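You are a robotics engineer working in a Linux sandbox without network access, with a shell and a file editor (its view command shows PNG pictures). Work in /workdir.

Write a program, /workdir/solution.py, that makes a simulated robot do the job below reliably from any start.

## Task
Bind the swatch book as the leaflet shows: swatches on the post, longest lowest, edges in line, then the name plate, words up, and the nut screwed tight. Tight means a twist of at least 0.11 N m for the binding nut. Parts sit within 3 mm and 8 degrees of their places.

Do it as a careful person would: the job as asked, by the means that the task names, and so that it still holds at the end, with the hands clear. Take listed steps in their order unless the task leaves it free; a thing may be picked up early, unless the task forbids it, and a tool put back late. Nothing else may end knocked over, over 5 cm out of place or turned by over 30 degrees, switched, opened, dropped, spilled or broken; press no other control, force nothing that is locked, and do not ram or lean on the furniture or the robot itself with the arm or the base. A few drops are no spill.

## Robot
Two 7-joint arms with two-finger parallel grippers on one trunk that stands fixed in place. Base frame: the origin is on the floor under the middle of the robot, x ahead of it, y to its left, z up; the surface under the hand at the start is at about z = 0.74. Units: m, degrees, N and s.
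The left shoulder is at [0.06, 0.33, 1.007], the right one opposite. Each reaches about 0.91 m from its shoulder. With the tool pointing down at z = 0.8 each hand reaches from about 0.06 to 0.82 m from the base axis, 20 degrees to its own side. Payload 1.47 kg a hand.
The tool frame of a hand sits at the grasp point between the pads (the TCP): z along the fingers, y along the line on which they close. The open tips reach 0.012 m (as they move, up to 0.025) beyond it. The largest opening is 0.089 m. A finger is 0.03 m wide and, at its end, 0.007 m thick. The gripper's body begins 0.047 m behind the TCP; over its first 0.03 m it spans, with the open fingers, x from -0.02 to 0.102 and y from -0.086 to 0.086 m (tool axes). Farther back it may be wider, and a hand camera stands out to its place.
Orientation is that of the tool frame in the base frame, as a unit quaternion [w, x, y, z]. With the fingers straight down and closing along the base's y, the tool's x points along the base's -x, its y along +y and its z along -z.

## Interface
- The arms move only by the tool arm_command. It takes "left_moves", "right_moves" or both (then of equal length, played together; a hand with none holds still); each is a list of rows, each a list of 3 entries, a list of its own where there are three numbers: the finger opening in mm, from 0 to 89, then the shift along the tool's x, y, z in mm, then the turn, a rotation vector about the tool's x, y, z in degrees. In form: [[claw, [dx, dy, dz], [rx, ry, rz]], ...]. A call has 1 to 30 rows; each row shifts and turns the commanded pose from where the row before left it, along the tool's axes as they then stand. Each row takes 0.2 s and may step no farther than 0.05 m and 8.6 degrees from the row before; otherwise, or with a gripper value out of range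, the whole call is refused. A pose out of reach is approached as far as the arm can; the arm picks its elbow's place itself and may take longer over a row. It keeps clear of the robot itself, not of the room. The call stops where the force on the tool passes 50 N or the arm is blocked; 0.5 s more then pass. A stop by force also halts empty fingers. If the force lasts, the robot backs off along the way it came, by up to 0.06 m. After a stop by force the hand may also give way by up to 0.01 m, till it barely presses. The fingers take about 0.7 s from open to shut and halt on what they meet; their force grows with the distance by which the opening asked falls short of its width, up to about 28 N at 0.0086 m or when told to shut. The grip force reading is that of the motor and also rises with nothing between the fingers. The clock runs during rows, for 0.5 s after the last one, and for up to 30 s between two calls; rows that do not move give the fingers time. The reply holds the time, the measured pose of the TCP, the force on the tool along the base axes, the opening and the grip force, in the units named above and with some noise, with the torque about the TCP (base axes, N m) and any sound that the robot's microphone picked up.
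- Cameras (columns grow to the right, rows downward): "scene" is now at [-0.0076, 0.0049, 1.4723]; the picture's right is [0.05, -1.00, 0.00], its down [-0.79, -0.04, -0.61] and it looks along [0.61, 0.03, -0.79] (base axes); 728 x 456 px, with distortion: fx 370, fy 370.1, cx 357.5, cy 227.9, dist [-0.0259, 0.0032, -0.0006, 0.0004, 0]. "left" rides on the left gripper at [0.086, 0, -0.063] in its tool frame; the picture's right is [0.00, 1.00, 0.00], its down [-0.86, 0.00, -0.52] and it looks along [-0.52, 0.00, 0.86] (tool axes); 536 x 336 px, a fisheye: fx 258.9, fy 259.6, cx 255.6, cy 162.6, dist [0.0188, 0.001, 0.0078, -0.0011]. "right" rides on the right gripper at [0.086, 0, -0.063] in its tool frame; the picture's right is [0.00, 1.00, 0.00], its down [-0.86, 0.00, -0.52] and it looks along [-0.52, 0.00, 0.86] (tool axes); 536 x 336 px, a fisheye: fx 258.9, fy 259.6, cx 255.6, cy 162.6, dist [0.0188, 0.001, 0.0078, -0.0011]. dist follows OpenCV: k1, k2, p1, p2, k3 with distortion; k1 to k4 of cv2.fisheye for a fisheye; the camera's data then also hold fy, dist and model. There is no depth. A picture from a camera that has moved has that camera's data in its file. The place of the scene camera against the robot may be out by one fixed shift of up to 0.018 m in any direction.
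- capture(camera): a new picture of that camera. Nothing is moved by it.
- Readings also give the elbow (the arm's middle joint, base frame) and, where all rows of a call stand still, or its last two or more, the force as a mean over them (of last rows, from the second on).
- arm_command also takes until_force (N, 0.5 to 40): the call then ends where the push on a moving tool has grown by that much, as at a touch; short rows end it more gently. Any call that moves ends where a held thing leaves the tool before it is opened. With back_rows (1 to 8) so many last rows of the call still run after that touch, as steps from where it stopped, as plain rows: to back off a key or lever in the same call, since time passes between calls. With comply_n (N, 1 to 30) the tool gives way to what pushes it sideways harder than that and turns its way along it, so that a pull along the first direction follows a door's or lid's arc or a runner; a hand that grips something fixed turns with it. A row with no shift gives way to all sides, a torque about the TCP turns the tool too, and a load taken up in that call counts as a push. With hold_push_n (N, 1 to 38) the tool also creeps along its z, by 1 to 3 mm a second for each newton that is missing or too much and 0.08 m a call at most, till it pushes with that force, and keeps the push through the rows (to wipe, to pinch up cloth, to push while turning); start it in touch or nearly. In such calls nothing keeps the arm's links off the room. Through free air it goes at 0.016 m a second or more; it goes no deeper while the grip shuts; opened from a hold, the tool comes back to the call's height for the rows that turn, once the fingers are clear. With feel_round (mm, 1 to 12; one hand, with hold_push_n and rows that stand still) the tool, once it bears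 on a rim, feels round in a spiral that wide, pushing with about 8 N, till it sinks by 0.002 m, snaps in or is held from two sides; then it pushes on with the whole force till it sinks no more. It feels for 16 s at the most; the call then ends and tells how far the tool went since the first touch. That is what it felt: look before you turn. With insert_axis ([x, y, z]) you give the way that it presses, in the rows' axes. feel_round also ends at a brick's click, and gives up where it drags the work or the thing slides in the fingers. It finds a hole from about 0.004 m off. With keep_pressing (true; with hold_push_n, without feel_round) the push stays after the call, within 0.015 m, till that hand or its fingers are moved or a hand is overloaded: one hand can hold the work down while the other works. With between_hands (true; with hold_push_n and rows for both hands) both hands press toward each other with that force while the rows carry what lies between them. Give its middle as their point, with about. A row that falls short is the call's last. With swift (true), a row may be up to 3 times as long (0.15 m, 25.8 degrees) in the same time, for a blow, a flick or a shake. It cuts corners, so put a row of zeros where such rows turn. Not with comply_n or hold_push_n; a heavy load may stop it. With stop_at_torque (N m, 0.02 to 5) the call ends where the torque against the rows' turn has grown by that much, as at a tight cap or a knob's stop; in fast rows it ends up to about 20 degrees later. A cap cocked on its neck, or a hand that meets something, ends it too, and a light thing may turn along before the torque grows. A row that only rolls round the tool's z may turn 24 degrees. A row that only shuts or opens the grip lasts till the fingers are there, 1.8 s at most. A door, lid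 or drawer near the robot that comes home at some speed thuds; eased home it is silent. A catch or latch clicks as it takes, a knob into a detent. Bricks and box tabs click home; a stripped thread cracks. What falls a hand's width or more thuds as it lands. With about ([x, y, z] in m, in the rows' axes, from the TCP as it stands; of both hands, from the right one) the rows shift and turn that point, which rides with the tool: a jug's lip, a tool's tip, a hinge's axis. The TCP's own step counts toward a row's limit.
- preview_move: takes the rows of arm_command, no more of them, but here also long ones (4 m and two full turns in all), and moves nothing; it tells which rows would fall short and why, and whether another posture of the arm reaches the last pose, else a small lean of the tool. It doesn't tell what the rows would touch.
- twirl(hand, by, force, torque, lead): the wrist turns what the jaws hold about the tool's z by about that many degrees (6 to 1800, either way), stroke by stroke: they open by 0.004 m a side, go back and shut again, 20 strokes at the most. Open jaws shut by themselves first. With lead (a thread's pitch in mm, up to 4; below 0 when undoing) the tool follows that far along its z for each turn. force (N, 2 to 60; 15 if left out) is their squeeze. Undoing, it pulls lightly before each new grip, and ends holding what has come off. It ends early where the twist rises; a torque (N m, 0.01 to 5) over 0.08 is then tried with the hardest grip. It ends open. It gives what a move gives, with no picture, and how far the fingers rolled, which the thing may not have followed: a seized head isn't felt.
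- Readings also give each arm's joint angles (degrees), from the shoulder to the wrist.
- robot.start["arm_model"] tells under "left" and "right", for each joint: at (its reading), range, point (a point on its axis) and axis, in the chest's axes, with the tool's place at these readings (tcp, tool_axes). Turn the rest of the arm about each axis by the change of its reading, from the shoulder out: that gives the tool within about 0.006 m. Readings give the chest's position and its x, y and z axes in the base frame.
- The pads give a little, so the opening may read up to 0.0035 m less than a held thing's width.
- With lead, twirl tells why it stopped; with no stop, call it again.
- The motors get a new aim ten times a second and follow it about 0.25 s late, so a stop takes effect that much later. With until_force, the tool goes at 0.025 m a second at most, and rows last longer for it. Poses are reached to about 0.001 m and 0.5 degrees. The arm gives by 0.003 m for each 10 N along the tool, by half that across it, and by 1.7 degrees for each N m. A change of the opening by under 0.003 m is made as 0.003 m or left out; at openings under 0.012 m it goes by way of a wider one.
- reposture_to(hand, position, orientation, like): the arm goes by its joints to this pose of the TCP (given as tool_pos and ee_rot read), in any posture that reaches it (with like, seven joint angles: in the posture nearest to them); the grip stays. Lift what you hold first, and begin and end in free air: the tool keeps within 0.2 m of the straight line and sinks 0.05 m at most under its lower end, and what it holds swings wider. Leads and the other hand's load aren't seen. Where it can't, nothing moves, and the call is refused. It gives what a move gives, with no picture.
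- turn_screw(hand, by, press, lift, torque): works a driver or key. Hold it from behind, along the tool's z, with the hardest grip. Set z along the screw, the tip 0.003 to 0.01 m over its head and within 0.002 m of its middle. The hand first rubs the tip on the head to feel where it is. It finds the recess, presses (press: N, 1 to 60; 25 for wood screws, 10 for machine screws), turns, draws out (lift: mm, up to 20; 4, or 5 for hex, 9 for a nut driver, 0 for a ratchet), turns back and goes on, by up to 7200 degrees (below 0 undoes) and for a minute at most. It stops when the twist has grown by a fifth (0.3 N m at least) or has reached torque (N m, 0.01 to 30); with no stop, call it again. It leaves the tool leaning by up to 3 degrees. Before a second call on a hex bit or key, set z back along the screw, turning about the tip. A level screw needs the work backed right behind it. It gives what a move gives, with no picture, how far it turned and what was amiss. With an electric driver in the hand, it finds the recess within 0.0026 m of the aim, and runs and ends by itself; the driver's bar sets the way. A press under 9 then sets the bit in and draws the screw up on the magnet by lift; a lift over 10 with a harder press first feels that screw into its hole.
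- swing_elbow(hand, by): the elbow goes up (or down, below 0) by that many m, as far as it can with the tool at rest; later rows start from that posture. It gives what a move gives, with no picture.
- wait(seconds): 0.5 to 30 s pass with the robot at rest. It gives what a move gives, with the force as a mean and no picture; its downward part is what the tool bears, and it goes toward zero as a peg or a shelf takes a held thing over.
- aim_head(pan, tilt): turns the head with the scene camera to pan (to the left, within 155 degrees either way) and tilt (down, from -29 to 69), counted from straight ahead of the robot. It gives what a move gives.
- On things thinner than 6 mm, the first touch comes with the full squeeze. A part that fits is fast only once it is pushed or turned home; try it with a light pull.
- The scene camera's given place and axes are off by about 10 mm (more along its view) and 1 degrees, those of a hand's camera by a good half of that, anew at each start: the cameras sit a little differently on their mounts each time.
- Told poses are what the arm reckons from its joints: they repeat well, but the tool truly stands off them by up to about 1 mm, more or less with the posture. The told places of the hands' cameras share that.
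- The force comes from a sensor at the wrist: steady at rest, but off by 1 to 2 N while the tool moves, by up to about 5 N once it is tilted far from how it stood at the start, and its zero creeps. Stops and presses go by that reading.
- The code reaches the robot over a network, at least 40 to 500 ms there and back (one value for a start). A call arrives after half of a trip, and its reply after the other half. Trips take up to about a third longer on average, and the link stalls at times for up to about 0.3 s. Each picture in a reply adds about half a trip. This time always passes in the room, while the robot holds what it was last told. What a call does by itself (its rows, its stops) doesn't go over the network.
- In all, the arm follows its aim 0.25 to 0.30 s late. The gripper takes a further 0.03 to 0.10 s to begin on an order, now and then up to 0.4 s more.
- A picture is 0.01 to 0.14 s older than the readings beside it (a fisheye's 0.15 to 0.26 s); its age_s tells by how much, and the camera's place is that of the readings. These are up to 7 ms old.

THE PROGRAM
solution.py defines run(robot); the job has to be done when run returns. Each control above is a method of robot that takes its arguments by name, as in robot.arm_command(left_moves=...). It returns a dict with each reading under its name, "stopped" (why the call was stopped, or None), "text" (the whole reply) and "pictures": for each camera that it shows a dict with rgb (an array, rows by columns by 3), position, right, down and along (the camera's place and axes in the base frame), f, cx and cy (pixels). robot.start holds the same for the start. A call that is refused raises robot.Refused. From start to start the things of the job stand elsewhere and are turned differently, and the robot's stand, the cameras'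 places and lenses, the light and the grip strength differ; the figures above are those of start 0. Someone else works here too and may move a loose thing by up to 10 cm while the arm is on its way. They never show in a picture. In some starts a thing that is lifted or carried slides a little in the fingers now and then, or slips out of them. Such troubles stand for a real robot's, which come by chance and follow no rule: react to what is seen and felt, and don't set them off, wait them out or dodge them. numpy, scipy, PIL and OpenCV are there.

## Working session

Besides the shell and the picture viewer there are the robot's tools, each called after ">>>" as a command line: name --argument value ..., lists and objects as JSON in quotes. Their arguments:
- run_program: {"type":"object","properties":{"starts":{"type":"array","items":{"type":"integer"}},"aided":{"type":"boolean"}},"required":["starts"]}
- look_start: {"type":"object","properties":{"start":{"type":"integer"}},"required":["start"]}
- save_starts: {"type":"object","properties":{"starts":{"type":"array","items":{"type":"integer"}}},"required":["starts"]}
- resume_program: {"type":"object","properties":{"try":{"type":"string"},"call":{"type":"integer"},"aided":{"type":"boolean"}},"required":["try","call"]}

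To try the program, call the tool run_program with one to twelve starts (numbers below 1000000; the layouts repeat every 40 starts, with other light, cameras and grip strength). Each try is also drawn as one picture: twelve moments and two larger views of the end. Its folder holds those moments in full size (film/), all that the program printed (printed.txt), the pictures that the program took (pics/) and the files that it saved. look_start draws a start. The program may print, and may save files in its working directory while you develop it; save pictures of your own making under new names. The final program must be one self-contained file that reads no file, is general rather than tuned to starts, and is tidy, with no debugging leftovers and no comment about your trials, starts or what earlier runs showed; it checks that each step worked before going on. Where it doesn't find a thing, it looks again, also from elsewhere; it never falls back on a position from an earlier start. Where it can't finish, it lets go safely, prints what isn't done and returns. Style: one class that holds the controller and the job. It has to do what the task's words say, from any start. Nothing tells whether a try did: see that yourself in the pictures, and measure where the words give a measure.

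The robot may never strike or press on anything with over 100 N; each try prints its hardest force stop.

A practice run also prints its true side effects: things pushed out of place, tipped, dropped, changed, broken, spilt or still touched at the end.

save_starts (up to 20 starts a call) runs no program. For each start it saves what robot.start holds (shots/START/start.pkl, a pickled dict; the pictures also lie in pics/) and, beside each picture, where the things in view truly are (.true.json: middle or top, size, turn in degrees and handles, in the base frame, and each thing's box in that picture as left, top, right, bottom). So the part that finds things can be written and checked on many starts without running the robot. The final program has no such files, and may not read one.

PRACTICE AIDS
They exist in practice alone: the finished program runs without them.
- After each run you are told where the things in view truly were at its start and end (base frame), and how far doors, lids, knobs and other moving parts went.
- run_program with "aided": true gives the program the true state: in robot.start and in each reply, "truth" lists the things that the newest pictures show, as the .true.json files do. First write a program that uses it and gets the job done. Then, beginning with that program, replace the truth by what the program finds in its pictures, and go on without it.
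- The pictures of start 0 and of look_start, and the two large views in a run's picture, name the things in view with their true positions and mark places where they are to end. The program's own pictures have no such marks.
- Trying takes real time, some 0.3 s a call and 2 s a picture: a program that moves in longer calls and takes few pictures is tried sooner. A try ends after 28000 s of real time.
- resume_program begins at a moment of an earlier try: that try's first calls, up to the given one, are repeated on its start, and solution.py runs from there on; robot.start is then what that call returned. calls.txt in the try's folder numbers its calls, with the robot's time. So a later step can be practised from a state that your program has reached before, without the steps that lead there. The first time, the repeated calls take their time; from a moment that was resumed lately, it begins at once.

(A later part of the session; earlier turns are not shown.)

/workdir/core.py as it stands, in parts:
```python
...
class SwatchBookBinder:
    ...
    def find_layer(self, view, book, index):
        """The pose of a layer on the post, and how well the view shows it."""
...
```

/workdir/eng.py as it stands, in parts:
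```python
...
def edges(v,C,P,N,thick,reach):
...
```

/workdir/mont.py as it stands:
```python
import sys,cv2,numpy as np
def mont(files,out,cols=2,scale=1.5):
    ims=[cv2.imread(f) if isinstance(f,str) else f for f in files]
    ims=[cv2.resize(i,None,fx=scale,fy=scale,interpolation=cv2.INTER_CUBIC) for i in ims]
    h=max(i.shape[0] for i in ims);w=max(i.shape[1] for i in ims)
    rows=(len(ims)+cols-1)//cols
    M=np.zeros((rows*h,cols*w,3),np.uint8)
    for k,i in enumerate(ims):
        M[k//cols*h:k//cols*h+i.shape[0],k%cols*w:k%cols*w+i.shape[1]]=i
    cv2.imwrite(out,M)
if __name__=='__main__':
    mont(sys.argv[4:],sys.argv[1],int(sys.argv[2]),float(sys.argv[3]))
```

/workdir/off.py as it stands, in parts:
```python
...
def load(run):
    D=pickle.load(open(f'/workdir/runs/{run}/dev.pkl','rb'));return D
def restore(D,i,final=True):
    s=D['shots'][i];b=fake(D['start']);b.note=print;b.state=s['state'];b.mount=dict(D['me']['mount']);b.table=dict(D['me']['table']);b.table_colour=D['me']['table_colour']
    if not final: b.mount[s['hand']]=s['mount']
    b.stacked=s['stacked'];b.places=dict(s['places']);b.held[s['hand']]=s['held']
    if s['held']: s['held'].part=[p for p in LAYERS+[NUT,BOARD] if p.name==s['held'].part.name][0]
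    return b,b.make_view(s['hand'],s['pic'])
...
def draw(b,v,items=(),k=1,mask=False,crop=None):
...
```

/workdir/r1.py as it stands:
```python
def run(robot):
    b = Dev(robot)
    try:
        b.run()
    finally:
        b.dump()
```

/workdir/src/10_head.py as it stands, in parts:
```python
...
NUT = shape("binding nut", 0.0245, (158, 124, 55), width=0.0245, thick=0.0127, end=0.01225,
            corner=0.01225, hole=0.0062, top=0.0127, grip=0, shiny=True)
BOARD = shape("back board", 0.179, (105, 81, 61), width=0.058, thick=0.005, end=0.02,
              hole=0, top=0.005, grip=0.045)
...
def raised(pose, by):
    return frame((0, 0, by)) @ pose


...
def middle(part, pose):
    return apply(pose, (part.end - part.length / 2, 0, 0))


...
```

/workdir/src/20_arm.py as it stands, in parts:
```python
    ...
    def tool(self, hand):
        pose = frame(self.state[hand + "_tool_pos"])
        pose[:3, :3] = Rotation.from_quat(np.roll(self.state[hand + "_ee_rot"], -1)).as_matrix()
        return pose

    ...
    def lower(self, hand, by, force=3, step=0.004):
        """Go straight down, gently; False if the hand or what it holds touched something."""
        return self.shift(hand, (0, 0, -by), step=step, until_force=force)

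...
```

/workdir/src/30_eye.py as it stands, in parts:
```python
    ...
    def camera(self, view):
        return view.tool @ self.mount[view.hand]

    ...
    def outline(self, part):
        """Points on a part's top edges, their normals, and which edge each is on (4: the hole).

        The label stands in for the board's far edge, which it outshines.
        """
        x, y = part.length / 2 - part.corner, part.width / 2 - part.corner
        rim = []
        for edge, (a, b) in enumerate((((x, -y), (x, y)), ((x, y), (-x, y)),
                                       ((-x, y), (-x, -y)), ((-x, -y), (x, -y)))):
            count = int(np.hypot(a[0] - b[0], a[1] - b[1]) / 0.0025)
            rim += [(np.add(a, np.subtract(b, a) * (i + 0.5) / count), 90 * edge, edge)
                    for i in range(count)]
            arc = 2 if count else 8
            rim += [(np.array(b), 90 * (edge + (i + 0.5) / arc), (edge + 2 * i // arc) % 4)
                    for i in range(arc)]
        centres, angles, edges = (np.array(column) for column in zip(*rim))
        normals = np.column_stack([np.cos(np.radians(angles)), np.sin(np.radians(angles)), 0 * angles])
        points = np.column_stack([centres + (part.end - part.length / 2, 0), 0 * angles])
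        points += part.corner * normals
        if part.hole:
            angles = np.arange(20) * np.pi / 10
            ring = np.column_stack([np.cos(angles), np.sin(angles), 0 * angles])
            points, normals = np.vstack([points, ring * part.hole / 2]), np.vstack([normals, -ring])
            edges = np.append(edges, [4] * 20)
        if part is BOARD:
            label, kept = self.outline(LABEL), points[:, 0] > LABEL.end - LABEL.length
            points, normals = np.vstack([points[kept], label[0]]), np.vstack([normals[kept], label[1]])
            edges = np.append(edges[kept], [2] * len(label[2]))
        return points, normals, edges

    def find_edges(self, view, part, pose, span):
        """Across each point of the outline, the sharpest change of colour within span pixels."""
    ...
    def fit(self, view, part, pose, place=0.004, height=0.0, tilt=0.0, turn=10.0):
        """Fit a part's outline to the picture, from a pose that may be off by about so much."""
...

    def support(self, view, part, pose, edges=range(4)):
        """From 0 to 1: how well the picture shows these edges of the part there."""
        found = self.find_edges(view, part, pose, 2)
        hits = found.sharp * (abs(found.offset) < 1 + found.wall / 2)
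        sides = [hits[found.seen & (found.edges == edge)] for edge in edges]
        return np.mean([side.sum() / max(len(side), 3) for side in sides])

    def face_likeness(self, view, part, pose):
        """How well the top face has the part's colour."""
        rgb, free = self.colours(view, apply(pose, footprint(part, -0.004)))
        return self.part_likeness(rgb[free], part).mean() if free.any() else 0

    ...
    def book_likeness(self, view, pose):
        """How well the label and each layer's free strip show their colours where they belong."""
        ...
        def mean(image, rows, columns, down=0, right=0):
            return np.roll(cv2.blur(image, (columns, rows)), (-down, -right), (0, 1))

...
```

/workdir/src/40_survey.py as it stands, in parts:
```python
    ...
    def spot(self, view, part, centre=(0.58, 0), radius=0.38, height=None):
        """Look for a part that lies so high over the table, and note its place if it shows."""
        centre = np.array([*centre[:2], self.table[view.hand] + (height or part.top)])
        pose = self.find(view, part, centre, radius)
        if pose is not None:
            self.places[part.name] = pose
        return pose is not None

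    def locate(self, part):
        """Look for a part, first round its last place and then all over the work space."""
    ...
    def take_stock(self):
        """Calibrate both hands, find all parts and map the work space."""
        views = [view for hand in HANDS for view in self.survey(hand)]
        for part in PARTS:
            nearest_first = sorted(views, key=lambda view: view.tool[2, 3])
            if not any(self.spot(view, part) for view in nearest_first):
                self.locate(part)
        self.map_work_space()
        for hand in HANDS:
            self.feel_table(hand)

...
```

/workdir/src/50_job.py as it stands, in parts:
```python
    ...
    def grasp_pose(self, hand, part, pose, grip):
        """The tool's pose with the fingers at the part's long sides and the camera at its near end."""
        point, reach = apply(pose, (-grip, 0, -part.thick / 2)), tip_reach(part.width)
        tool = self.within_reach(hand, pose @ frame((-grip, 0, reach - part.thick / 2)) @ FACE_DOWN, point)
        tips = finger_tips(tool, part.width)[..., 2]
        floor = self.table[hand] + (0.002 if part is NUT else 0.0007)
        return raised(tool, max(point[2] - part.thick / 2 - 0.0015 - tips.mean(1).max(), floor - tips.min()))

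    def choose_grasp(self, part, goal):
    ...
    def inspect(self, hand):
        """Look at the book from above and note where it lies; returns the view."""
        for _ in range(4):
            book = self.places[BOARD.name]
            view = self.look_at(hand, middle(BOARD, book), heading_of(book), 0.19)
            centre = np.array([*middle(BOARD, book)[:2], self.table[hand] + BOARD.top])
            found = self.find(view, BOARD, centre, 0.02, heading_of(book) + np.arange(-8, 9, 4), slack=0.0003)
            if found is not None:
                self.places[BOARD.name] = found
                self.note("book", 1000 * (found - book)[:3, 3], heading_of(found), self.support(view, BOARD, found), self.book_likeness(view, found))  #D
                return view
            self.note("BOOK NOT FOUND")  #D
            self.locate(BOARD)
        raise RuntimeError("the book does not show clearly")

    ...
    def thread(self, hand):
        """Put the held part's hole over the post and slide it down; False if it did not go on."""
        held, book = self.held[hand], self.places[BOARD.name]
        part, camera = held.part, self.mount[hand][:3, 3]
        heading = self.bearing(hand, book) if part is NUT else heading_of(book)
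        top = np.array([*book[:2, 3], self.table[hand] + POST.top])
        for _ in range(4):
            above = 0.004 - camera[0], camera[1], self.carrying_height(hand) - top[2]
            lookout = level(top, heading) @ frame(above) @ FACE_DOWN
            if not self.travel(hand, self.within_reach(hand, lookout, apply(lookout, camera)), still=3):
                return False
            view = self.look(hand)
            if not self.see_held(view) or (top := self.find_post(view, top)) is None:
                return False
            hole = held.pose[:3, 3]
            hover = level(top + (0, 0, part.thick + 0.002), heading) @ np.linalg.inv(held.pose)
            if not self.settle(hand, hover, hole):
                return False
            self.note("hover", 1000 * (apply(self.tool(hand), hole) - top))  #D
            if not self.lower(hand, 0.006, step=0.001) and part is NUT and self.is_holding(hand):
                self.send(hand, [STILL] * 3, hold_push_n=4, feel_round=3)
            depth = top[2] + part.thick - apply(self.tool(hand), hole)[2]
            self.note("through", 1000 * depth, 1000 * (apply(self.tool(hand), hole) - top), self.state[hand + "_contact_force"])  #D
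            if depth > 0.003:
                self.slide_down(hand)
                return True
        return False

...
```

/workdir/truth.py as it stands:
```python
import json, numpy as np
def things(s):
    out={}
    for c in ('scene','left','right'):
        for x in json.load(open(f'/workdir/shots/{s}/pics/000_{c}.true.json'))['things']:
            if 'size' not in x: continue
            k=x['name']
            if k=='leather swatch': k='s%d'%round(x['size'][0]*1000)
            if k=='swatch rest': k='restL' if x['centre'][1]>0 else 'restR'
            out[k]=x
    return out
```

```bash
cd /workdir && export OMP_NUM_THREADS=1 OPENBLAS_NUM_THREADS=1 && cat > ed.py <<'E'
import sys
def rep(f,a,b):
    f='/workdir/src/'+f; s=open(f).read()
    assert s.count(a)==1,(f,s.count(a),a)
    open(f,'w').write(s.replace(a,b))
H,A,E,S,J='10_head.py','20_arm.py','30_eye.py','40_survey.py','50_job.py'
E
python3 - <<'X'
from ed import *
rep(E,'''    def support(self, view, part, pose, edges=range(4)):
        """From 0 to 1: how well the picture shows these edges of the part there."""
        found = self.find_edges(view, part, pose, 2)
        hits = found.sharp * (abs(found.offset) < 1 + found.wall / 2)
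        sides = [hits[found.seen & (found.edges == edge)] for edge in edges]
        return np.mean([side.sum() / max(len(side), 3) for side in sides])
''','''    def edge_support(self, view, part, pose):
        """From 0 to 1: how well the picture shows the near end, a side, the far end, a side, the hole."""
        found = self.find_edges(view, part, pose, 2)
        hits = found.sharp * (abs(found.offset) < 1 + found.wall / 2)
        sides = [hits[found.seen & (found.edges == edge)] for edge in range(5)]
        return np.array([side.sum() / max(len(side), 3) for side in sides])

    def support(self, view, part, pose, edges=(0, 1, 2, 3)):
        return self.edge_support(view, part, pose)[list(edges)].mean()
''')
rep(E,'''        if part is BOARD:
            strips = self.book_likeness(view, pose)
            face = strips.mean() if self.stacked else self.face_likeness(view, part, pose)
            return self.support(view, part, pose) > 0.6 and strips[0] > 0.4 and face > 0.25
        return self.support(view, part, pose) > (0.92 if part.colour.max() > 150 else 0.7)
''','''        edges = self.edge_support(view, part, pose)[:4]
        return (edges.min() > 0.3 and edges.mean() > (0.92 if part.colour.max() > 150 else 0.75)
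                and (part is not BOARD or self.book_likeness(view, pose)[0] > 0.4))
''')
rep(S,'''            nearest_first = sorted(views, key=lambda view: view.tool[2, 3])
            if not any(self.spot(view, part) for view in nearest_first):
                self.locate(part)
''','''            if any(self.spot(view, part) for view in views):
                centre = middle(part, self.places[part.name])
                nearest_first = sorted(views, key=lambda view: np.linalg.norm(self.camera(view)[:3, 3] - centre))
                any(self.spot(view, part, centre, 0.02) for view in nearest_first)
            else:
                self.locate(part)
''')
rep(J,'''        floor = self.table[hand] + (0.002 if part is NUT else 0.0007)
        return raised(tool, max(point[2] - part.thick / 2 - 0.0015 - tips.mean(1).max(), floor - tips.min()))
''','''        floor = self.table[hand] + (0.002 if part is NUT else -0.0008)
        # A thin part rolls out of the grip unless both tips reach well below its edges.
        return raised(tool, max(point[2] + part.thick / 2 - max(0.006, part.thick) - tips.mean(1).max(),
                                floor - tips.min()))
''')
rep(J,'''part.thick + 0.002), heading) @ np.linalg.inv(held.pose)''','''part.thick + 0.003), heading) @ np.linalg.inv(held.pose)''')
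rep(J,'''self.lower(hand, 0.006, step=0.001) and part is NUT''','''self.lower(hand, 0.007, step=0.001) and part is NUT''')
rep(J,'''            if found is not None:
                self.places[BOARD.name] = found
''','''            if found is None:       # something may lie across it
                found = self.fit(view, BOARD, book, place=0.002, turn=1)
            if self.support(view, BOARD, found) > 0.55:
                self.places[BOARD.name] = found
''')
X
grep -n "range(5)" src/*.py | cut -c1-150; ./mk.sh dev.py r1.py; python3 -c "import core"
```

```text
src/30_eye.py:181:        sides = [hits[found.seen & (found.edges == edge)] for edge in range(5)]
src/30_eye.py:332:        pose = max(poses, key=lambda option: self.support(view, NUT, option, range(5)))
src/30_eye.py:333:        self.note("nut", 1000 * (pose - raised(book, down))[:3, 3], np.array([self.support(view, NUT, pose, [e]) for e in range(5)])
src/50_job.py:107:        self.note("held", 1000 * (np.linalg.inv(view.tool) @ pose)[:3, 3], np.array([self.support(view, held.part, pose, [e]) for e 
src/50_job.py:203:        for _ in range(5):
```

>>> run_program --starts '[3,32,18,35]' --aided true

```text
start 3: the program ran to its end; ended at 445 s after 188 calls; force stops 0; side effects: none; picture: runs/024_start3/film.png
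truly, at the start (base frame, m): back board middle [0.703, 0.104, 0.762], turned 169.0 degrees; leather swatch middle [0.695, -0.112, 0.758], turned -109.0 degrees; leather swatch middle [0.573, 0.295, 0.758], turned -92.0 degrees; leather swatch middle [0.547, -0.062, 0.758], turned -109.0 degrees; leather swatch middle [0.729, 0.29, 0.758], turned -92.0 degrees; leather swatch middle [0.495, 0.298, 0.758], turned -92.0 degrees; leather swatch middle [0.769, -0.137, 0.758], turned -109.0 degrees; leather swatch middle [0.651, 0.293, 0.758], turned -92.0 degrees; leather swatch middle [0.621, -0.087, 0.758], turned -109.0 degrees; name plate middle [0.565, 0.155, 0.758], turned -94.0 degrees; binding nut middle [0.476, 0.145, 0.746], turned 111.0 degrees; plate block middle [0.565, 0.155, 0.748], turned -94.0 degrees; swatch rest middle [0.612, 0.294, 0.748], turned -92.0 degrees; swatch rest middle [0.658, -0.1, 0.748], turned -109.0 degrees
truly, at the end (base frame, m): back board middle [0.557, 0.069, 0.762], turned 173.0 degrees; leather swatch middle [0.566, 0.068, 0.746], turned 172.0 degrees; leather swatch middle [0.573, 0.295, 0.758], turned -92.0 degrees; leather swatch middle [0.547, -0.062, 0.758], turned -109.0 degrees; leather swatch middle [0.729, 0.29, 0.758], turned -92.0 degrees; leather swatch middle [0.495, 0.298, 0.758], turned -92.0 degrees; leather swatch middle [0.769, -0.137, 0.758], turned -109.0 degrees; leather swatch middle [0.651, 0.293, 0.758], turned -92.0 degrees; leather swatch middle [0.621, -0.087, 0.758], turned -109.0 degrees; name plate middle [0.565, 0.155, 0.758], turned -95.0 degrees; binding nut middle [0.476, 0.145, 0.746], turned 111.0 degrees; brown mailer left front ear middle [0.556, -0.421, 0.741], turned to -0.0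 degrees (shut 90.0, open 0.0); brown mailer front wall middle [0.555, -0.53, 0.741], turned to 0.0 degrees (shut 90.0, open 0.0); brown mailer left outer wall middle [0.64, -0.41, 0.741], turned to -0.0 degrees (shut 90.0, open 0.0); brown mailer middle [0.64, -0.53, 0.741], turned -90.0 degrees; brown mailer left wall top middle [0.64, -0.375, 0.741], turned to 0.0 degrees (shut 90.0, open 0.0)
truly, parts that move: brown mailer left front ear turns from 90 (shut) to 0 (open) degrees: -0 at the start, -0 to -0 on the way, -0 at the end; brown mailer front wall turns from 90 (shut) to 0 (open) degrees: 0 at the start, 0 to 0 on the way, 0 at the end; brown mailer left wall top turns from 90 (shut) to 0 (open) degrees: 0 at the start, 0 to 0 on the way, 0 at the end; brown mailer left outer wall turns from 90 (shut) to 0 (open) degrees: -0 at the start, -0 to -0 on the way, -0 at the end; brown mailer left inner wall turns from 90 (shut) to 0 (open) degrees: 0 at the start, 0 to 0 on the way, 0 at the end; brown mailer right front ear turns from 90 (shut) to 0 (open) degrees: -0 at the start, -0 to -0 on the way, -0 at the end; brown mailer left back ear turns from 90 (shut) to 0 (open) degrees: 0 at the start, 0 to 0 on the way, 0 at the end
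Stopped: the black swatch did not go onto the post. Not done: black swatch on the post, brown swatch on the post, red swatch on the post, blue swatch on the post, green swatch on the post, orange swatch on the post, tan swatch on the post, white swatch on the post, name plate on the post, binding nut on the post, edges in line, nut tight.

start 32: the program ran to its end; ended at 764 s after 412 calls; force stops 0; side effects: none; picture: runs/024_start32/film.png
truly, at the start (base frame, m): back board middle [0.682, -0.008, 0.762], turned 100.0 degrees; leather swatch middle [0.666, -0.218, 0.758], turned -84.0 degrees; leather swatch middle [0.573, 0.218, 0.758], turned -87.0 degrees; leather swatch middle [0.511, -0.235, 0.758], turned -84.0 degrees; leather swatch middle [0.729, 0.225, 0.758], turned -87.0 degrees; leather swatch middle [0.495, 0.214, 0.758], turned -87.0 degrees; leather swatch middle [0.743, -0.21, 0.758], turned -84.0 degrees; leather swatch middle [0.651, 0.222, 0.758], turned -87.0 degrees; leather swatch middle [0.588, -0.226, 0.758], turned -84.0 degrees; name plate middle [0.517, 0.06, 0.758], turned -100.0 degrees; binding nut middle [0.779, -0.057, 0.746], turned 4.0 degrees; swatch rest middle [0.612, 0.22, 0.748], turned -87.0 degrees; plate block middle [0.517, 0.06, 0.748], turned -100.0 degrees; swatch rest middle [0.627, -0.222, 0.748], turned -84.0 degrees; pronged buckle middle [0.66, 0.57, 0.762], turned -2.0 degrees; pronged buckle middle [0.75, 0.57, 0.762], turned 3.0 degrees
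truly, at the end (base frame, m): back board middle [0.611, 0.029, 0.762], turned 89.0 degrees; leather swatch middle [0.611, 0.02, 0.746], turned 89.0 degrees; leather swatch middle [0.611, 0.013, 0.749], turned 89.0 degrees; leather swatch middle [0.611, 0.007, 0.752], turned 89.0 degrees; leather swatch middle [0.61, 0.0, 0.755], turned 89.0 degrees; leather swatch middle [0.61, -0.006, 0.758], turned 89.0 degrees; leather swatch middle [0.61, -0.013, 0.761], turned 89.0 degrees; leather swatch middle [0.61, -0.019, 0.764], turned 89.0 degrees; leather swatch middle [0.61, -0.026, 0.767], turned 89.0 degrees; name plate middle [0.61, -0.032, 0.771], turned 89.0 degrees; binding nut middle [0.609, -0.041, 0.779], turned -35.0 degrees; brown mailer left front ear middle [0.556, -0.521, 0.741], turned to -0.0 degrees (shut 90.0, open 0.0); brown mailer left wall top middle [0.64, -0.475, 0.741], turned to 0.0 degrees (shut 90.0, open 0.0); brown mailer left inner wall middle [0.64, -0.441, 0.741], turned to 0.0 degrees (shut 90.0, open 0.0); brown mailer left outer wall middle [0.64, -0.51, 0.741], turned to -0.0 degrees (shut 90.0, open 0.0); brown mailer front wall middle [0.555, -0.63, 0.741], turned to 0.0 degrees (shut 90.0, open 0.0)
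truly, parts that move: brown mailer left front ear turns from 90 (shut) to 0 (open) degrees: -0 at the start, -0 to -0 on the way, -0 at the end; brown mailer left wall top turns from 90 (shut) to 0 (open) degrees: 0 at the start, 0 to 0 on the way, 0 at the end; brown mailer left inner wall turns from 90 (shut) to 0 (open) degrees: 0 at the start, 0 to 0 on the way, 0 at the end; brown mailer left outer wall turns from 90 (shut) to 0 (open) degrees: -0 at the start, -0 to -0 on the way, -0 at the end; brown mailer front wall turns from 90 (shut) to 0 (open) degrees: 0 at the start, 0 to 0 on the way, 0 at the end; brown mailer left back ear turns from 90 (shut) to 0 (open) degrees: 0 at the start, 0 to 0 on the way, 0 at the end
The book is bound; the nut bore a twist of 0.19 N m.

start 18: the program ran to its end; ended at 389 s after 160 calls; force stops 0; side effects: none; picture: runs/024_start18/film.png
truly, at the start (base frame, m): back board middle [0.686, 0.088, 0.762], turned -98.0 degrees; leather swatch middle [0.642, -0.136, 0.758], turned -101.0 degrees; leather swatch middle [0.569, 0.317, 0.758], turned -94.0 degrees; leather swatch middle [0.488, -0.107, 0.758], turned -101.0 degrees; leather swatch middle [0.725, 0.307, 0.758], turned -94.0 degrees; leather swatch middle [0.491, 0.322, 0.758], turned -94.0 degrees; leather swatch middle [0.718, -0.15, 0.758], turned -101.0 degrees; leather swatch middle [0.647, 0.312, 0.758], turned -94.0 degrees; leather swatch middle [0.565, -0.121, 0.758], turned -101.0 degrees; name plate middle [0.512, 0.088, 0.758], turned -77.0 degrees; binding nut middle [0.6, 0.196, 0.746], turned 5.0 degrees; swatch rest middle [0.603, -0.128, 0.748], turned -101.0 degrees; plate block middle [0.512, 0.088,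 0.748], turned -77.0 degrees; swatch rest middle [0.608, 0.314, 0.748], turned -94.0 degrees; brown mailer left inner wall middle [0.59, -0.341, 0.741], turned to 0.0 degrees (shut 90.0, open 0.0); brown mailer left wall top middle [0.59, -0.375, 0.741], turned to 0.0 degrees (shut 90.0, open 0.0)
truly, at the end (base frame, m): back board middle [0.645, 0.023, 0.762], turned 2.0 degrees; leather swatch middle [0.635, 0.023, 0.746], turned 2.0 degrees; leather swatch middle [0.569, 0.317, 0.758], turned -94.0 degrees; leather swatch middle [0.488, -0.107, 0.758], turned -101.0 degrees; leather swatch middle [0.725, 0.307, 0.758], turned -94.0 degrees; leather swatch middle [0.491, 0.322, 0.758], turned -94.0 degrees; leather swatch middle [0.718, -0.15, 0.758], turned -101.0 degrees; leather swatch middle [0.647, 0.312, 0.758], turned -94.0 degrees; leather swatch middle [0.565, -0.121, 0.758], turned -101.0 degrees; name plate middle [0.512, 0.088, 0.758], turned -77.0 degrees; binding nut middle [0.6, 0.196, 0.746], turned 5.0 degrees; brown mailer left front ear middle [0.506, -0.421, 0.741], turned to -0.0 degrees (shut 90.0, open 0.0); brown mailer front wall middle [0.505, -0.53, 0.741], turned to 0.0 degrees (shut 90.0, open 0.0); brown mailer left outer wall middle [0.59, -0.41, 0.741], turned to -0.0 degrees (shut 90.0, open 0.0); brown mailer middle [0.59, -0.53, 0.741], turned -90.0 degrees; brown mailer left wall top middle [0.59, -0.375, 0.741], turned to 0.0 degrees (shut 90.0, open 0.0)
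truly, parts that move: brown mailer left inner wall turns from 90 (shut) to 0 (open) degrees: 0 at the start, 0 to 0 on the way, 0 at the end; brown mailer left wall top turns from 90 (shut) to 0 (open) degrees: 0 at the start, 0 to 0 on the way, 0 at the end; brown mailer left front ear turns from 90 (shut) to 0 (open) degrees: -0 at the start, -0 to -0 on the way, -0 at the end; brown mailer front wall turns from 90 (shut) to 0 (open) degrees: 0 at the start, 0 to 0 on the way, 0 at the end; brown mailer left outer wall turns from 90 (shut) to 0 (open) degrees: -0 at the start, -0 to -0 on the way, -0 at the end
Stopped: the black swatch did not go onto the post. Not done: black swatch on the post, brown swatch on the post, red swatch on the post, blue swatch on the post, green swatch on the post, orange swatch on the post, tan swatch on the post, white swatch on the post, name plate on the post, binding nut on the post, edges in line, nut tight.

start 35: the program ran to its end; ended at 573 s after 263 calls; force stops 0; side effects: none; picture: runs/024_start35/film.png
truly, at the start (base frame, m): back board middle [0.7, 0.005, 0.762], turned -5.0 degrees; leather swatch middle [0.684, -0.19, 0.758], turned -92.0 degrees; leather swatch middle [0.639, 0.169, 0.758], turned -92.0 degrees; leather swatch middle [0.528, -0.184, 0.758], turned -92.0 degrees; leather swatch middle [0.795, 0.164, 0.758], turned -92.0 degrees; leather swatch middle [0.561, 0.172, 0.758], turned -92.0 degrees; leather swatch middle [0.762, -0.193, 0.758], turned -92.0 degrees; leather swatch middle [0.717, 0.167, 0.758], turned -92.0 degrees; leather swatch middle [0.606, -0.187, 0.758], turned -92.0 degrees; name plate middle [0.522, -0.034, 0.758], turned -89.0 degrees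; binding nut middle [0.464, -0.143, 0.746], turned 32.0 degrees; plate block middle [0.522, -0.034, 0.748], turned -89.0 degrees; swatch rest middle [0.678, 0.168, 0.748], turned -92.0 degrees; swatch rest middle [0.645, -0.188, 0.748], turned -92.0 degrees
truly, at the end (base frame, m): back board middle [0.7, 0.005, 0.762], turned -5.0 degrees; leather swatch middle [0.692, -0.185, 0.758], turned -91.0 degrees; leather swatch middle [0.639, 0.169, 0.758], turned -92.0 degrees; leather swatch middle [0.529, -0.184, 0.758], turned -92.0 degrees; leather swatch middle [0.795, 0.164, 0.758], turned -92.0 degrees; leather swatch middle [0.561, 0.172, 0.758], turned -92.0 degrees; leather swatch middle [0.762, -0.193, 0.758], turned -92.0 degrees; leather swatch middle [0.717, 0.167, 0.758], turned -92.0 degrees; leather swatch middle [0.606, -0.187, 0.758], turned -92.0 degrees; name plate middle [0.522, -0.034, 0.758], turned -89.0 degrees; binding nut middle [0.464, -0.143, 0.746], turned 32.0 degrees; brown mailer left front ear middle [0.556, -0.521, 0.741], turned to -0.0 degrees (shut 90.0, open 0.0); brown mailer left wall top middle [0.64, -0.475, 0.741], turned to 0.0 degrees (shut 90.0, open 0.0); brown mailer left inner wall middle [0.64, -0.441, 0.741], turned to 0.0 degrees (shut 90.0, open 0.0); brown mailer left outer wall middle [0.64, -0.51, 0.741], turned to -0.0 degrees (shut 90.0, open 0.0); brown mailer front wall middle [0.555, -0.63, 0.741], turned to 0.0 degrees (shut 90.0, open 0.0)
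truly, parts that move: brown mailer left front ear turns from 90 (shut) to 0 (open) degrees: -0 at the start, -0 to -0 on the way, -0 at the end; brown mailer left wall top turns from 90 (shut) to 0 (open) degrees: 0 at the start, 0 to 0 on the way, 0 at the end; brown mailer left inner wall turns from 90 (shut) to 0 (open) degrees: 0 at the start, 0 to 0 on the way, 0 at the end; brown mailer left outer wall turns from 90 (shut) to 0 (open) degrees: -0 at the start, -0 to -0 on the way, -0 at the end; brown mailer front wall turns from 90 (shut) to 0 (open) degrees: 0 at the start, 0 to 0 on the way, 0 at the end
Stopped: the black swatch did not go onto the post. Not done: black swatch on the post, brown swatch on the post, red swatch on the post, blue swatch on the post, green swatch on the post, orange swatch on the post, tan swatch on the post, white swatch on the post, name plate on the post, binding nut on the post, edges in line, nut tight.
```

```bash
cd /workdir; cat > lg.sh <<'E'
#!/bin/bash
# usage: lg.sh RUN [from] [n]
sed 's/ pronged buckle\[[^]]*\]//g; s/ the force on the tool changed by as much as was asked; the commanded / touch/; s/ j -\?[0-9]* -\?[0-9]* -\?[0-9]* -\?[0-9]* -\?[0-9]* -\?[0-9]* -\?[0-9]*//; s/\([0-9]\.[0-9][0-9]\)[0-9][0-9][0-9]\+/\1/g' /workdir/runs/$1/dev.txt | awk -v f=${2:-0} '$1>=f' | head -${3:-60} | cut -c1-${W:-190}
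E
chmod +x lg.sh; ./lg.sh 024_start3 125 50; echo; ./lg.sh 024_start18 110 45; echo; ./lg.sh 024_start35 110 45
```

```text
133 stop right lower  touch F [0.1, -0.5, 0.8] p [0.5001, 0.0452, 0.7643]
133 table right -0.0008 [0.1, -0.5, 0.8] [0.5  0.05 0.  ]
137 margin -0.1275 0.0089 0 [0.63 0.06 0.  ]
148 look 12 left pick/inspect/look_at
148 book [1.08 3.76 0.4 ] -11.5093 0.98 [0.88]
155 at pick [-0.13  0.39  0.46] lean 0.0 grip 0.05
157 gripped back board 0.0581 16.7 [50.41  0.96 17.01] [-1.0, 0.1, 3.0]
164 stop left <genexpr>  the held thing left the tool; the commanded pose is now the measured  F [-0.1, -0.2, 0.5] p [0.611, 0.074, 0.7918]
171 look 13 left bring_book/inspect/look_at back board[637, 86, 769, 174, 16]
171 BOOK NOT FOUND
176 look 14 left inspect/locate/look_at
179 look 15 left inspect/locate/look_at
183 look 16 left inspect/locate/look_at
191 look 17 right inspect/locate/look_at
195 look 18 right inspect/locate/look_at
199 look 19 left inspect/locate/look_at
203 look 20 left inspect/locate/look_at
207 look 21 right inspect/locate/look_at
211 look 22 right inspect/locate/look_at
216 look 23 left inspect/locate/look_at
219 look 24 left inspect/locate/look_at
219 located back board [0.7  0.08 0.75] -5.6417
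222 look 25 left bring_book/inspect/look_at
222 book [1.44 0.28 0.11] -5.6354 0.84 [0.75]
222 margin -0.0731 0.0089 -10 [0.63 0.05 0.  ]
227 look 26 left pick/inspect/look_at
227 book [-0.66 -0.05 -0.06] -5.6225 0.82 [0.77]
234 stop left lower  touch F [-0.2, 0.0, 1.5] p [0.6618, 0.0889, 0.7639]
234 at pick [ 0.91 -0.42  2.53] lean 0.0 grip 0.045
234 PICK MISSED back board 0.0705
236 margin -0.0725 0.0089 -10 [0.63 0.05 0.  ]
241 look 27 left pick/inspect/look_at back board[727, 73, 762, 173, 0]
241 BOOK NOT FOUND
246 look 28 left inspect/locate/look_at
246 located back board [0.8  0.06 0.75] -7.1397
251 look 29 left pick/inspect/look_at
251 book [-0.45  0.96  0.15] -7.2651 0.98 [0.87]
251 MOVED back board
251 margin -0.1394 0.008 0 [0.63 0.06 0.  ]
256 look 30 left pick/inspect/look_at
256 book [-0.33  0.22 -0.01] -7.2255 0.99 [0.86]
263 at pick [-0.48  0.18  0.16] lean 0.0 grip 0.11
265 gripped back board 0.0581 16.2 [110.48  -0.04  17.08] [0.1, -0.1, 0.5]
275 stop left lower  touch F [0.2, 0.3, 0.2] p [0.516, 0.0739, 0.7619]
281 look 31 left bring_book/inspect/look_at back board[557, 69, 762, 173, 0]
281 book [ 0.6  -0.25  0.28] -7.5174 0.90 [0.86]
281 margin 0.0077 0.008 0 [0.63 0.06 0.  ]
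293 look 32 right run/add/pick
293 seen black swatch [ 1.3  -1.28  0.95] -0.2492 0.95
299 at pick [-0.06 -0.52 -0.  ] lean 0.0 grip 0.025

112 stop right lower  touch F [0.1, -0.2, 0.1] p [0.5199, 0.0103, 0.7652]
112 table right 0.0001 [0.1, -0.2, 0.1] [0.52 0.01 0.  ]
115 margin -0.1073 0.0174 100 [0.58 0.02 0.  ]
125 look 12 left pick/inspect/look_at
125 book [ 0.2  -0.42  2.27] 82.031 0.97 [0.93]
131 at pick [-0.94 -0.12 -0.34] lean 0.0 grip 0.045
133 gripped back board 0.0579 19.8 [43.85  0.89 16.6 ] [-0.8, 1.8, 3.4]
148 stop left lower  the held thing left the tool; the commanded pose is now the measured  F [-0.2, 0.5, 1.4] p [0.6191, 0.0197, 0.7674]
152 look 13 left bring_book/inspect/look_at back board[645, 23, 762, 2, 0]
152 book [ 0.4   2.63 -0.15] -178.1391 0.90 [0.97]
152 margin 0.0161 0.0173 0 [0.58 0.02 0.  ]
162 look 14 right run/add/pick
162 seen black swatch [-0.08 -0.07  0.75] 0.1061 0.92
167 at pick [0.39 0.09 0.2 ] lean 0.0 grip 0.025
169 gripped black swatch 0.0496 15.6 [24.83 -0.19 17.07] [-0.3, -0.3, 0.1]
177 look 15 right run/add/thread s154[694, 27, 804, 2, 0]
177 held [24.53  0.43 16.93] [1.   0.18 0.   1.   0.66]
177 SLID? 0.69 0.69 [24.59  0.33 16.84] [-0.48 -0.3  -0.04]
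177 post [-0.9  -0.45] 71.80 0.7792 [156.72 124.93  57.59]
182 hover [-0.    0.31  6.06]
184 through 4.3367 [ 0.1   0.45 -1.44] [-0.2, 0.1, 0.3]
187 down 0.4453 [0.0, 0.1, -0.2]
192 look 16 right add/inspect/look_at s154[635, 23, 746, 2, 0]
192 book [-1.69 -0.45  0.39] -178.3542 0.96 [0.96]
192 layer black swatch [0.15 0.06 2.9 ] 0.2723 0.71 0.35 0.8027
192 NOT ON POST black swatch
208 look 17 left add/locate/look_at
208 located black swatch [0.58 0.02 0.76] -177.6583
219 look 18 left run/add/pick
219 NOT FOUND black swatch
228 look 19 left pick/locate/look_at
228 located black swatch [0.58 0.02 0.76] -177.8363
238 look 20 left run/add/pick
238 NOT FOUND black swatch
248 look 21 left pick/locate/look_at
248 located black swatch [0.58 0.02 0.76] -178.0419
258 look 22 left run/add/pick
258 NOT FOUND black swatch
268 look 23 left pick/locate/look_at
268 located black swatch [0.58 0.02 0.76] -177.6372
278 look 24 left run/add/pick
278 seen black swatch [-8.83 -4.25 -0.01] -0.4343 0.94
283 at pick [-0.35 -0.38  0.05] lean 0.0 grip 0.025
284 gripped black swatch 0.0435 0.0 [24.64  0.35 17.25] [0.2, 0.4, 0.4]
285 PICK MISSED black swatch 0.0435

113 stop right lower  touch F [0.2, -0.2, 0.5] p [0.5192, 0.0354, 0.765]
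113 table right -0.0001 [0.2, -0.2, 0.5] [0.52 0.04 0.  ]
117 margin 0.0056 0.014 0 [ 0.6  -0.04  0.  ]
123 look 12 right run/add/pick
123 seen black swatch [ 0.58 -0.25  0.48] -0.1331 0.95
127 at pick [ 0.1  -0.43  0.39] lean 0.0 grip 0.025
129 gripped black swatch 0.0496 14.5 [25.72  0.07 17.05] [0.2, 0.0, 0.4]
136 look 13 right run/add/thread s154[760, 6, 821, -6, 9]
136 held [25.46  0.31 16.9 ] [1.   1.   0.   1.   0.95]
136 post [-9. -9.] 0.0 0.0002 [0. 0. 0.]
136 THREAD FAILED black swatch 0.0496
144 stop right lower  touch F [-0.1, -0.1, 0.6] p [0.6864, -0.1545, 0.777]
150 look 14 right add/inspect/look_at s154[685, -190, 758, -92, 0]
150 book [-0.78  0.83 -0.03] 174.8184 0.96 [0.81]
150 layer black swatch [-1.93 -3.19  2.9 ] 0.2664 0.48 0.88 0.0015
150 NOT ON POST black swatch
160 look 15 right add/locate/look_at
160 located black swatch [ 0.69 -0.13  0.76] 87.4367
167 look 16 right run/add/pick
167 seen black swatch [-0.11 -0.61  1.59] 0.0485 0.96
172 at pick [ 0.07 -0.1  -0.74] lean 0.0 grip 0.025
173 gripped black swatch 0.0496 13.8 [25.2   0.07 16.26] [0.4, -0.2, 0.5]
180 look 17 right run/add/thread s154[760, 6, 822, -6, 8]
180 held [24.91  0.27 16.3 ] [1. 1. 0. 1. 1.]
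180 post [-9. -9.] 0.0 0.0002 [0. 0. 0.]
180 THREAD FAILED black swatch 0.0496
189 stop right lower  touch F [0.2, 0.1, 0.3] p [0.6871, -0.153, 0.7762]
195 look 18 right add/inspect/look_at s154[686, -189, 758, -92, 0]
195 book [ 0.21 -0.2  -0.14] 174.915 0.96 [0.79]
195 layer black swatch [-1.46 -0.62  2.9 ] 1.748 0.29 0.58 0.0018
195 NOT ON POST black swatch
204 look 19 right add/locate/look_at
204 located black swatch [ 0.69 -0.13  0.76] 87.6151
212 look 20 right run/add/pick
212 seen black swatch [-0.46 -0.4   0.28] 0.1213 0.93
216 at pick [-0.12 -0.44  0.09] lean 0.0 grip 0.025
218 gripped black swatch 0.0496 14.6 [25.6   0.02 17.22] [0.2, 0.0, 0.1]
225 look 21 right run/add/thread s154[759, 6, 820, -5, 8]
225 held [25.28  0.11 17.26] [1.   1.   0.   1.   0.95]
225 post [-9. -9.] 0.0 0.0002 [0. 0. 0.]
225 THREAD FAILED black swatch 0.0496
233 stop right lower  touch F [0.3, 0.4, 0.3] p [0.6882, -0.1533, 0.7773]
239 look 22 right add/inspect/look_at s154[687, -189, 758, -92, 0]
239 book [-0.08  0.7   0.07] 174.8432 0.97 [0.8]
239 layer black swatch [-0.36  0.06  2.9 ] -9.0126 0.10 0.11 0.0168
```

```bash
cd /workdir && ./lg.sh 024_start32 105 220 | grep -v " look \| stop .* lower \| book \| hover \| at pick" 
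```

```text
118 table right 0.0005 [-0.1, 0.1, 0.3] [ 0.52 -0.01  0.  ]
121 margin -0.0601 0.022 -10 [ 0.61 -0.04  0.  ]
134 gripped back board 0.058 16.6 [45.25  0.84 16.42] [-0.3, -0.2, 2.3]
146 margin 0.022 0.022 0 [ 0.61 -0.04  0.  ]
155 seen black swatch [ 0.23 -0.37  0.2 ] 0.0201 1.0
161 gripped black swatch 0.0496 13.4 [24.74  0.13 16.55] [0.0, 0.1, 0.4]
170 held [24.74  0.13 16.52] [1.   1.   0.   1.   0.61]
170 SLID? 0.84 0.87 [24.86  0.1  16.49] [-0.42 -0.12  0.03]
170 post [-0.15  0.3 ] 16.26 0.6609 [69.03 54.91 18.94]
176 through 3.7548 [ 0.39 -0.16 -0.85] [-0.1, 0.1, -0.2]
178 down -0.1172 [-0.1, 0.4, -0.3]
183 layer black swatch [0.05 0.08 2.9 ] -0.0183 0.90 0.64 0.8679
193 seen brown swatch [ 0.56 -0.16  1.56] -0.0449 0.92
199 gripped brown swatch 0.0496 14.8 [24.91 -0.29 17.17] [0.3, -0.4, 0.1]
208 held [25.08  0.48 17.42] [1. 1. 0. 1. 1.]
208 post [0.  1.2] 54.28 0.8788 [130.53 103.43  43.4 ]
215 through 3.7862 [ 0.65  0.12 -0.89] [0.4, -0.5, -0.4]
218 down 0.0392 [0.4, -0.2, -0.2]
222 layer brown swatch [-0.31 -0.14  5.8 ] -0.3948 0.75 1.0 0.4759
228 reposture left [0.45 0.46 0.94] [-61.4, -12.6, 40.9, 131.6, 9.8, 58.4, -115.8]
235 seen red swatch [ 0.38 -0.29  0.18] -0.1609 1.0
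241 gripped red swatch 0.0496 14.0 [25.04  0.43 16.74] [-0.4, 0.2, 0.0]
251 held [25.16  0.18 16.72] [0.97 1.   0.   1.   1.  ]
251 post [-0.75 -1.05] 26.73 0.7573 [86.25 69.2  27.11]
258 through 4.2205 [ 0.35  0.44 -1.32] [-0.3, 0.1, -0.3]
265 down 0.2975 [0.2, 0.5, -0.2]
270 layer red swatch [ 0.12 -0.38  8.7 ] 0.0366 0.99 1.0 0.2359
274 reposture right [ 0.45 -0.46  0.94] [34.0, -15.3, -49.7, 131.5, -13.3, 59.3, 81.7]
282 seen blue swatch [0.01 0.09 1.17] 0.1644 0.98
288 gripped blue swatch 0.0496 13.3 [25.2   0.28 16.38] [0.6, -0.5, 0.0]
297 held [25.01  0.3  16.45] [1. 1. 1. 1. 1.]
297 post [-0.15  1.2 ] 72.48 0.9206 [165.71 135.44  58.71]
305 through 3.9446 [-0.27 -0.39 -1.04] [0.5, -0.6, -0.2]
312 down 0.3963 [0.2, -0.7, -0.5]
316 layer blue swatch [-0.3   0.12 11.6 ] -0.1385 1.0 1.0 0.5163
323 seen green swatch [0.18 0.23 0.52] 0.002 0.93
329 gripped green swatch 0.0496 14.2 [25.16  0.39 17.14] [0.3, -0.5, -0.1]
338 held [25.1   0.42 17.21] [1. 1. 1. 1. 1.]
338 post [-0.45  0.  ] 58.90 0.8894 [136.75 109.31  46.21]
346 through 4.7328 [-0.14 -0.02 -1.83] [0.1, -0.5, -0.8]
348 down 0.1851 [0.2, -0.3, -0.5]
352 layer green swatch [-0.17  0.22 14.5 ] 0.3754 0.98 1.0 0.8679
364 seen orange swatch [ 0.01 -0.94  0.99] 0.0436 0.99
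369 gripped orange swatch 0.0496 13.5 [25.17 -0.18 15.9 ] [-0.5, 0.3, 0.3]
379 held [25.74  0.01 16.46] [0.89 1.   0.81 0.17 1.  ]
379 SLID? 0.81 0.97 [25.42  0.09 16.99] [1.99 0.11 0.12]
379 post [-0.45 -1.2 ] 25.62 0.7342 [81.84 63.51 23.66]
384 through 4.3107 [-0.25  0.29 -1.41] [-0.2, 0.3, 0.0]
386 down -0.2482 [-0.3, 0.2, 0.1]
390 layer orange swatch [-0.26 -0.26 17.4 ] -0.1633 1.0 1.0 0.2942
401 seen tan swatch [0.26 0.09 1.15] 0.0967 0.96
408 gripped tan swatch 0.0499 16.2 [24.43 -0.05 17.36] [0.2, -0.5, -0.7]
417 held [24.47  0.49 17.23] [1.   1.   0.86 1.   1.  ]
417 post [0.3  0.45] 54.2003 0.8948 [136.9  109.53  46.34]
422 through 5.0927 [-0.45  0.11 -2.19] [0.1, -0.9, -0.9]
424 down 1.1409 [0.1, -0.6, -0.9]
428 layer tan swatch [-0.01 -0.99 20.3 ] -0.4716 1.0 1.0 0.751
432 reposture left [0.45 0.46 0.94] [-51.7, -11.7, 31.8, 131.7, 7.1, 58.4, -113.5]
440 seen white swatch [ 0.08 -0.39 -0.03] -0.0721 1.0
446 gripped white swatch 0.0499 14.8 [24.77 -0.02 17.63] [-0.1, 0.5, 0.4]
456 held [24.86  0.36 17.6 ] [1. 1. 1. 1. 1.]
456 post [-1.35 -0.9 ] 55.37 0.8709 [142.38 111.95  46.41]
461 through 4.4962 [-0.28 -0.26 -1.6 ] [-0.3, 0.5, 0.1]
462 down 0.31 [-0.3, 0.5, 0.1]
466 layer white swatch [-0.24 -0.6  23.2 ] 0.0762 1.0 1.0 0.901
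471 reposture right [ 0.45 -0.46  0.94] [46.5, -20.2, -60.6, 131.2, -19.9, 60.7, 86.2]
479 seen name plate [-0.25  0.19  1.45] 0.1785 1.0
485 gripped name plate 0.0499 16.2 [15.12  0.03 17.32] [0.3, -0.7, -0.6]
494 held [15.05  0.27 17.14] [1.   0.28 1.   0.4  1.  ]
494 SLID? 0.73 0.70 [14.68  0.3  17.63] [-0.49  0.2  -0.02]
494 post [-0.15  0.9 ] 74.21 0.9223 [164.39 133.05  56.78]
500 through 4.589 [-0.02  0.38 -0.59] [0.2, -0.5, -1.0]
501 down 0.2124 [0.0, -0.7, -0.7]
505 layer name plate [-0.42 -0.6  27.2 ] -0.1079 1.0 1.0 0.9359
510 reposture left [0.45 0.46 0.94] [-52.2, -11.6, 32.1, 131.8, 7.3, 58.2, -113.5]
517 seen binding nut [-0.07 -0.78  0.7 ] 0.0 1.0
524 gripped binding nut 0.0251 16.8 [ 1.6   1.45 18.25] [-0.5, 0.4, 0.0]
540 seen binding nut [-0.69  0.32  0.28] 0.0 1.0
547 gripped binding nut 0.0248 16.7 [ 0.5  -0.6  13.95] [-0.5, 0.2, -0.1]
552 held [ 0.56  0.31 13.89] [1.   0.33 1.   0.   1.  ]
552 post [-0.45 -0.9 ] 193.91 0.6292 [252.93 226.73 110.66]
558 through 3.8872 [-0.27 -0.45  8.81] [-0.4, 0.3, -2.0]
567 nut [-0.51  0.44  2.31] [1. 1. 1. 1. 1.] 0.6974
581 squared 0.0496 [0.08 0.1  0.46] [-0.4, 0.4, 0.9]
585 nut [-0.58  0.81  2.41] [1. 1. 1. 1. 1.] 0.7423
603 steady 0.0014 0.3424 True [ 0.05  0.14 -0.4 ] [1.1, 33.1, 17.2, 114.0, 57.0, 23.2, -107.0]
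604 nut [-0.19 -0.48  6.48] [1.   0.73 1.   1.   1.  ] 0.7141
612 stroke False [ 0.5  0.5 -0.3] [0.8, 0.7, 0.2] [-0.08, -0.06, -0.01] [-3.6, 0.8, 9.9] 158.6
620 stroke False [ 0.4  0.4 -0.8] [0.2, 0.6, 2.6] [-0.06, -0.05, -0.01] [-3.4, 0.8, 9.7] 158.8
628 stroke False [ 0.5 -0.5 -0.3] [0.2, 0.5, -0.1] [-0.03, -0.06, -0.01] [-2.8, 0.3, 9.3] 158.9
636 stroke False [-0.4 -0.1 -0.7] [1.0, 2.4, 0.8] [-0.07, -0.17, 0.0] [-3.0, -0.3, 9.4] 159.5
644 stroke False [ 0.2 -1.9 -0.3] [-3.0, -2.8, 2.4] [-0.05, -0.05, 0.01] [-2.0, -0.2, 10.5] 159.0
653 stroke False [ 0.6 -0.5  0.1] [2.3, -1.9, 1.1] [-0.03, -0.04, 0.01] [-2.5, -0.1, 10.9] 158.9
662 stroke False [ 0.  -1.4  0. ] [-1.3, -2.8, 2.1] [-0.08, -0.07, 0.01] [-2.0, -0.2, 10.8] 158.3
669 stroke False [ 0.2 -1.1 -1. ] [-0.2, -2.5, 0.3] [-0.09, -0.05, 0.01] [-2.1, -0.2, 10.5] 158.2
678 stroke False [ 0.5 -1.2 -0.5] [-0.3, -2.7, 1.0] [-0.04, -0.06, 0.0] [-2.3, -0.3, 10.7] 158.7
686 stroke False [-0.2 -1.6 -1.3] [-0.4, -2.1, 1.8] [-0.07, -0.05, 0.01] [-2.3, -0.3, 10.9] 158.0
694 stop right screw  the torque grew by the amount asked; the commanded pose is now the me F [0.9, -0.2, -0.3] p [0.6125, -0.0434, 0.803]
694 stroke True [ 0.1 -2.1  0.1] [0.9, -0.2, -0.3] [-0.17, -0.08, 0.01] [-2.6, -0.2, 11.1] 114.9
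714 twists [ 0.    0.   -0.02 -0.03 -0.01 -0.02 -0.02 -0.02 -0.01  0.02  0.01  0.02]
721 stroke False [ 0.3 -0.9 -0.6] [2.0, 0.2, 0.8] [-0.13, -0.23, 0.02] [-2.1, 0.0, 10.9] 157.4
730 stop right screw  the torque grew by the amount asked; the commanded pose is now the me F [1.6, 0.2, -0.3] p [0.6127, -0.0433, 0.8029]
730 stroke True [ 0.3 -2.   0. ] [1.6, 0.2, -0.3] [-0.07, -0.04, -0.08] [-0.5, -0.3, 9.9] 143.0
747 twists [0.   0.   0.07 0.13 0.13 0.13 0.21 0.16 0.11 0.19]
756 nut [-0.23  0.21  0.59] [1. 1. 1. 1. 1.] 0.7291
756 line black swatch 0.0 0.5711
756 line brown swatch 0.0 0.8371
756 line red swatch 0.0 0.9503
756 line blue swatch 0.0 0.9565
756 line green swatch 0.0 0.8349
756 line orange swatch -0.3219 0.8702
756 line tan swatch 0.0 0.9425
756 line white swatch -0.4547 0.9162
756 line name plate 0.0 0.8325
756 bound 0.19 0.0006 []
764 end real 1786.8744 cpu 42.4019
```

```bash
cd /workdir && export OMP_NUM_THREADS=1 OPENBLAS_NUM_THREADS=1 && ./lg.sh 024_start3 299 16; python3 - <<'E'
from off import *
ims=[]
D=load('024_start18');b,v=restore(D,16);book=D['shots'][17]['places']['back board'];p,s=b.find_layer(v,book,0);ims.append(draw(b,v,[],1.5))
D=load('024_start3');b,v=restore(D,13);ims.append(draw(b,v,[],1.5))
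b,v=restore(D,27);ims.append(draw(b,v,[],1.5))
D=load('024_start35');b,v=restore(D,13);ims.append(draw(b,v,[],1.5))
mont(ims,'v/a.png',2,1)
E
```

```text
299 at pick [-0.06 -0.52 -0.  ] lean 0.0 grip 0.025
301 gripped black swatch 0.0497 16.5 [25.56 -0.23 16.77] [-0.3, 0.1, 0.4]
309 look 33 right run/add/thread s154[515, 75, 804, 173, 1]
309 held [25.74 -0.73 16.86] [0.91 0.8  0.   0.87 0.9 ]
309 post [ 0.45 -0.3 ] 93.08 0.4019 [255.   242.28 133.93]
313 hover [-0.34  0.04  4.8 ]
315 through 5.1065 [-0.34  0.37 -2.21] [-0.2, 0.0, 0.2]
318 down -0.2345 [0.0, 0.0, 0.0]
324 look 34 right add/inspect/look_at s154[566, 68, 746, 172, 0]
324 book [-0.77  0.14 -1.28] -7.2487 0.99 [0.98]
324 layer black swatch [ 0.31 -0.17  2.9 ] -0.1906 0.71 0.05 0.8299
324 NOT ON POST black swatch
333 look 35 left add/locate/look_at
333 located black swatch [0.62 0.06 0.76] -7.3907
339 look 36 left run/add/pick
339 NOT FOUND black swatch
```

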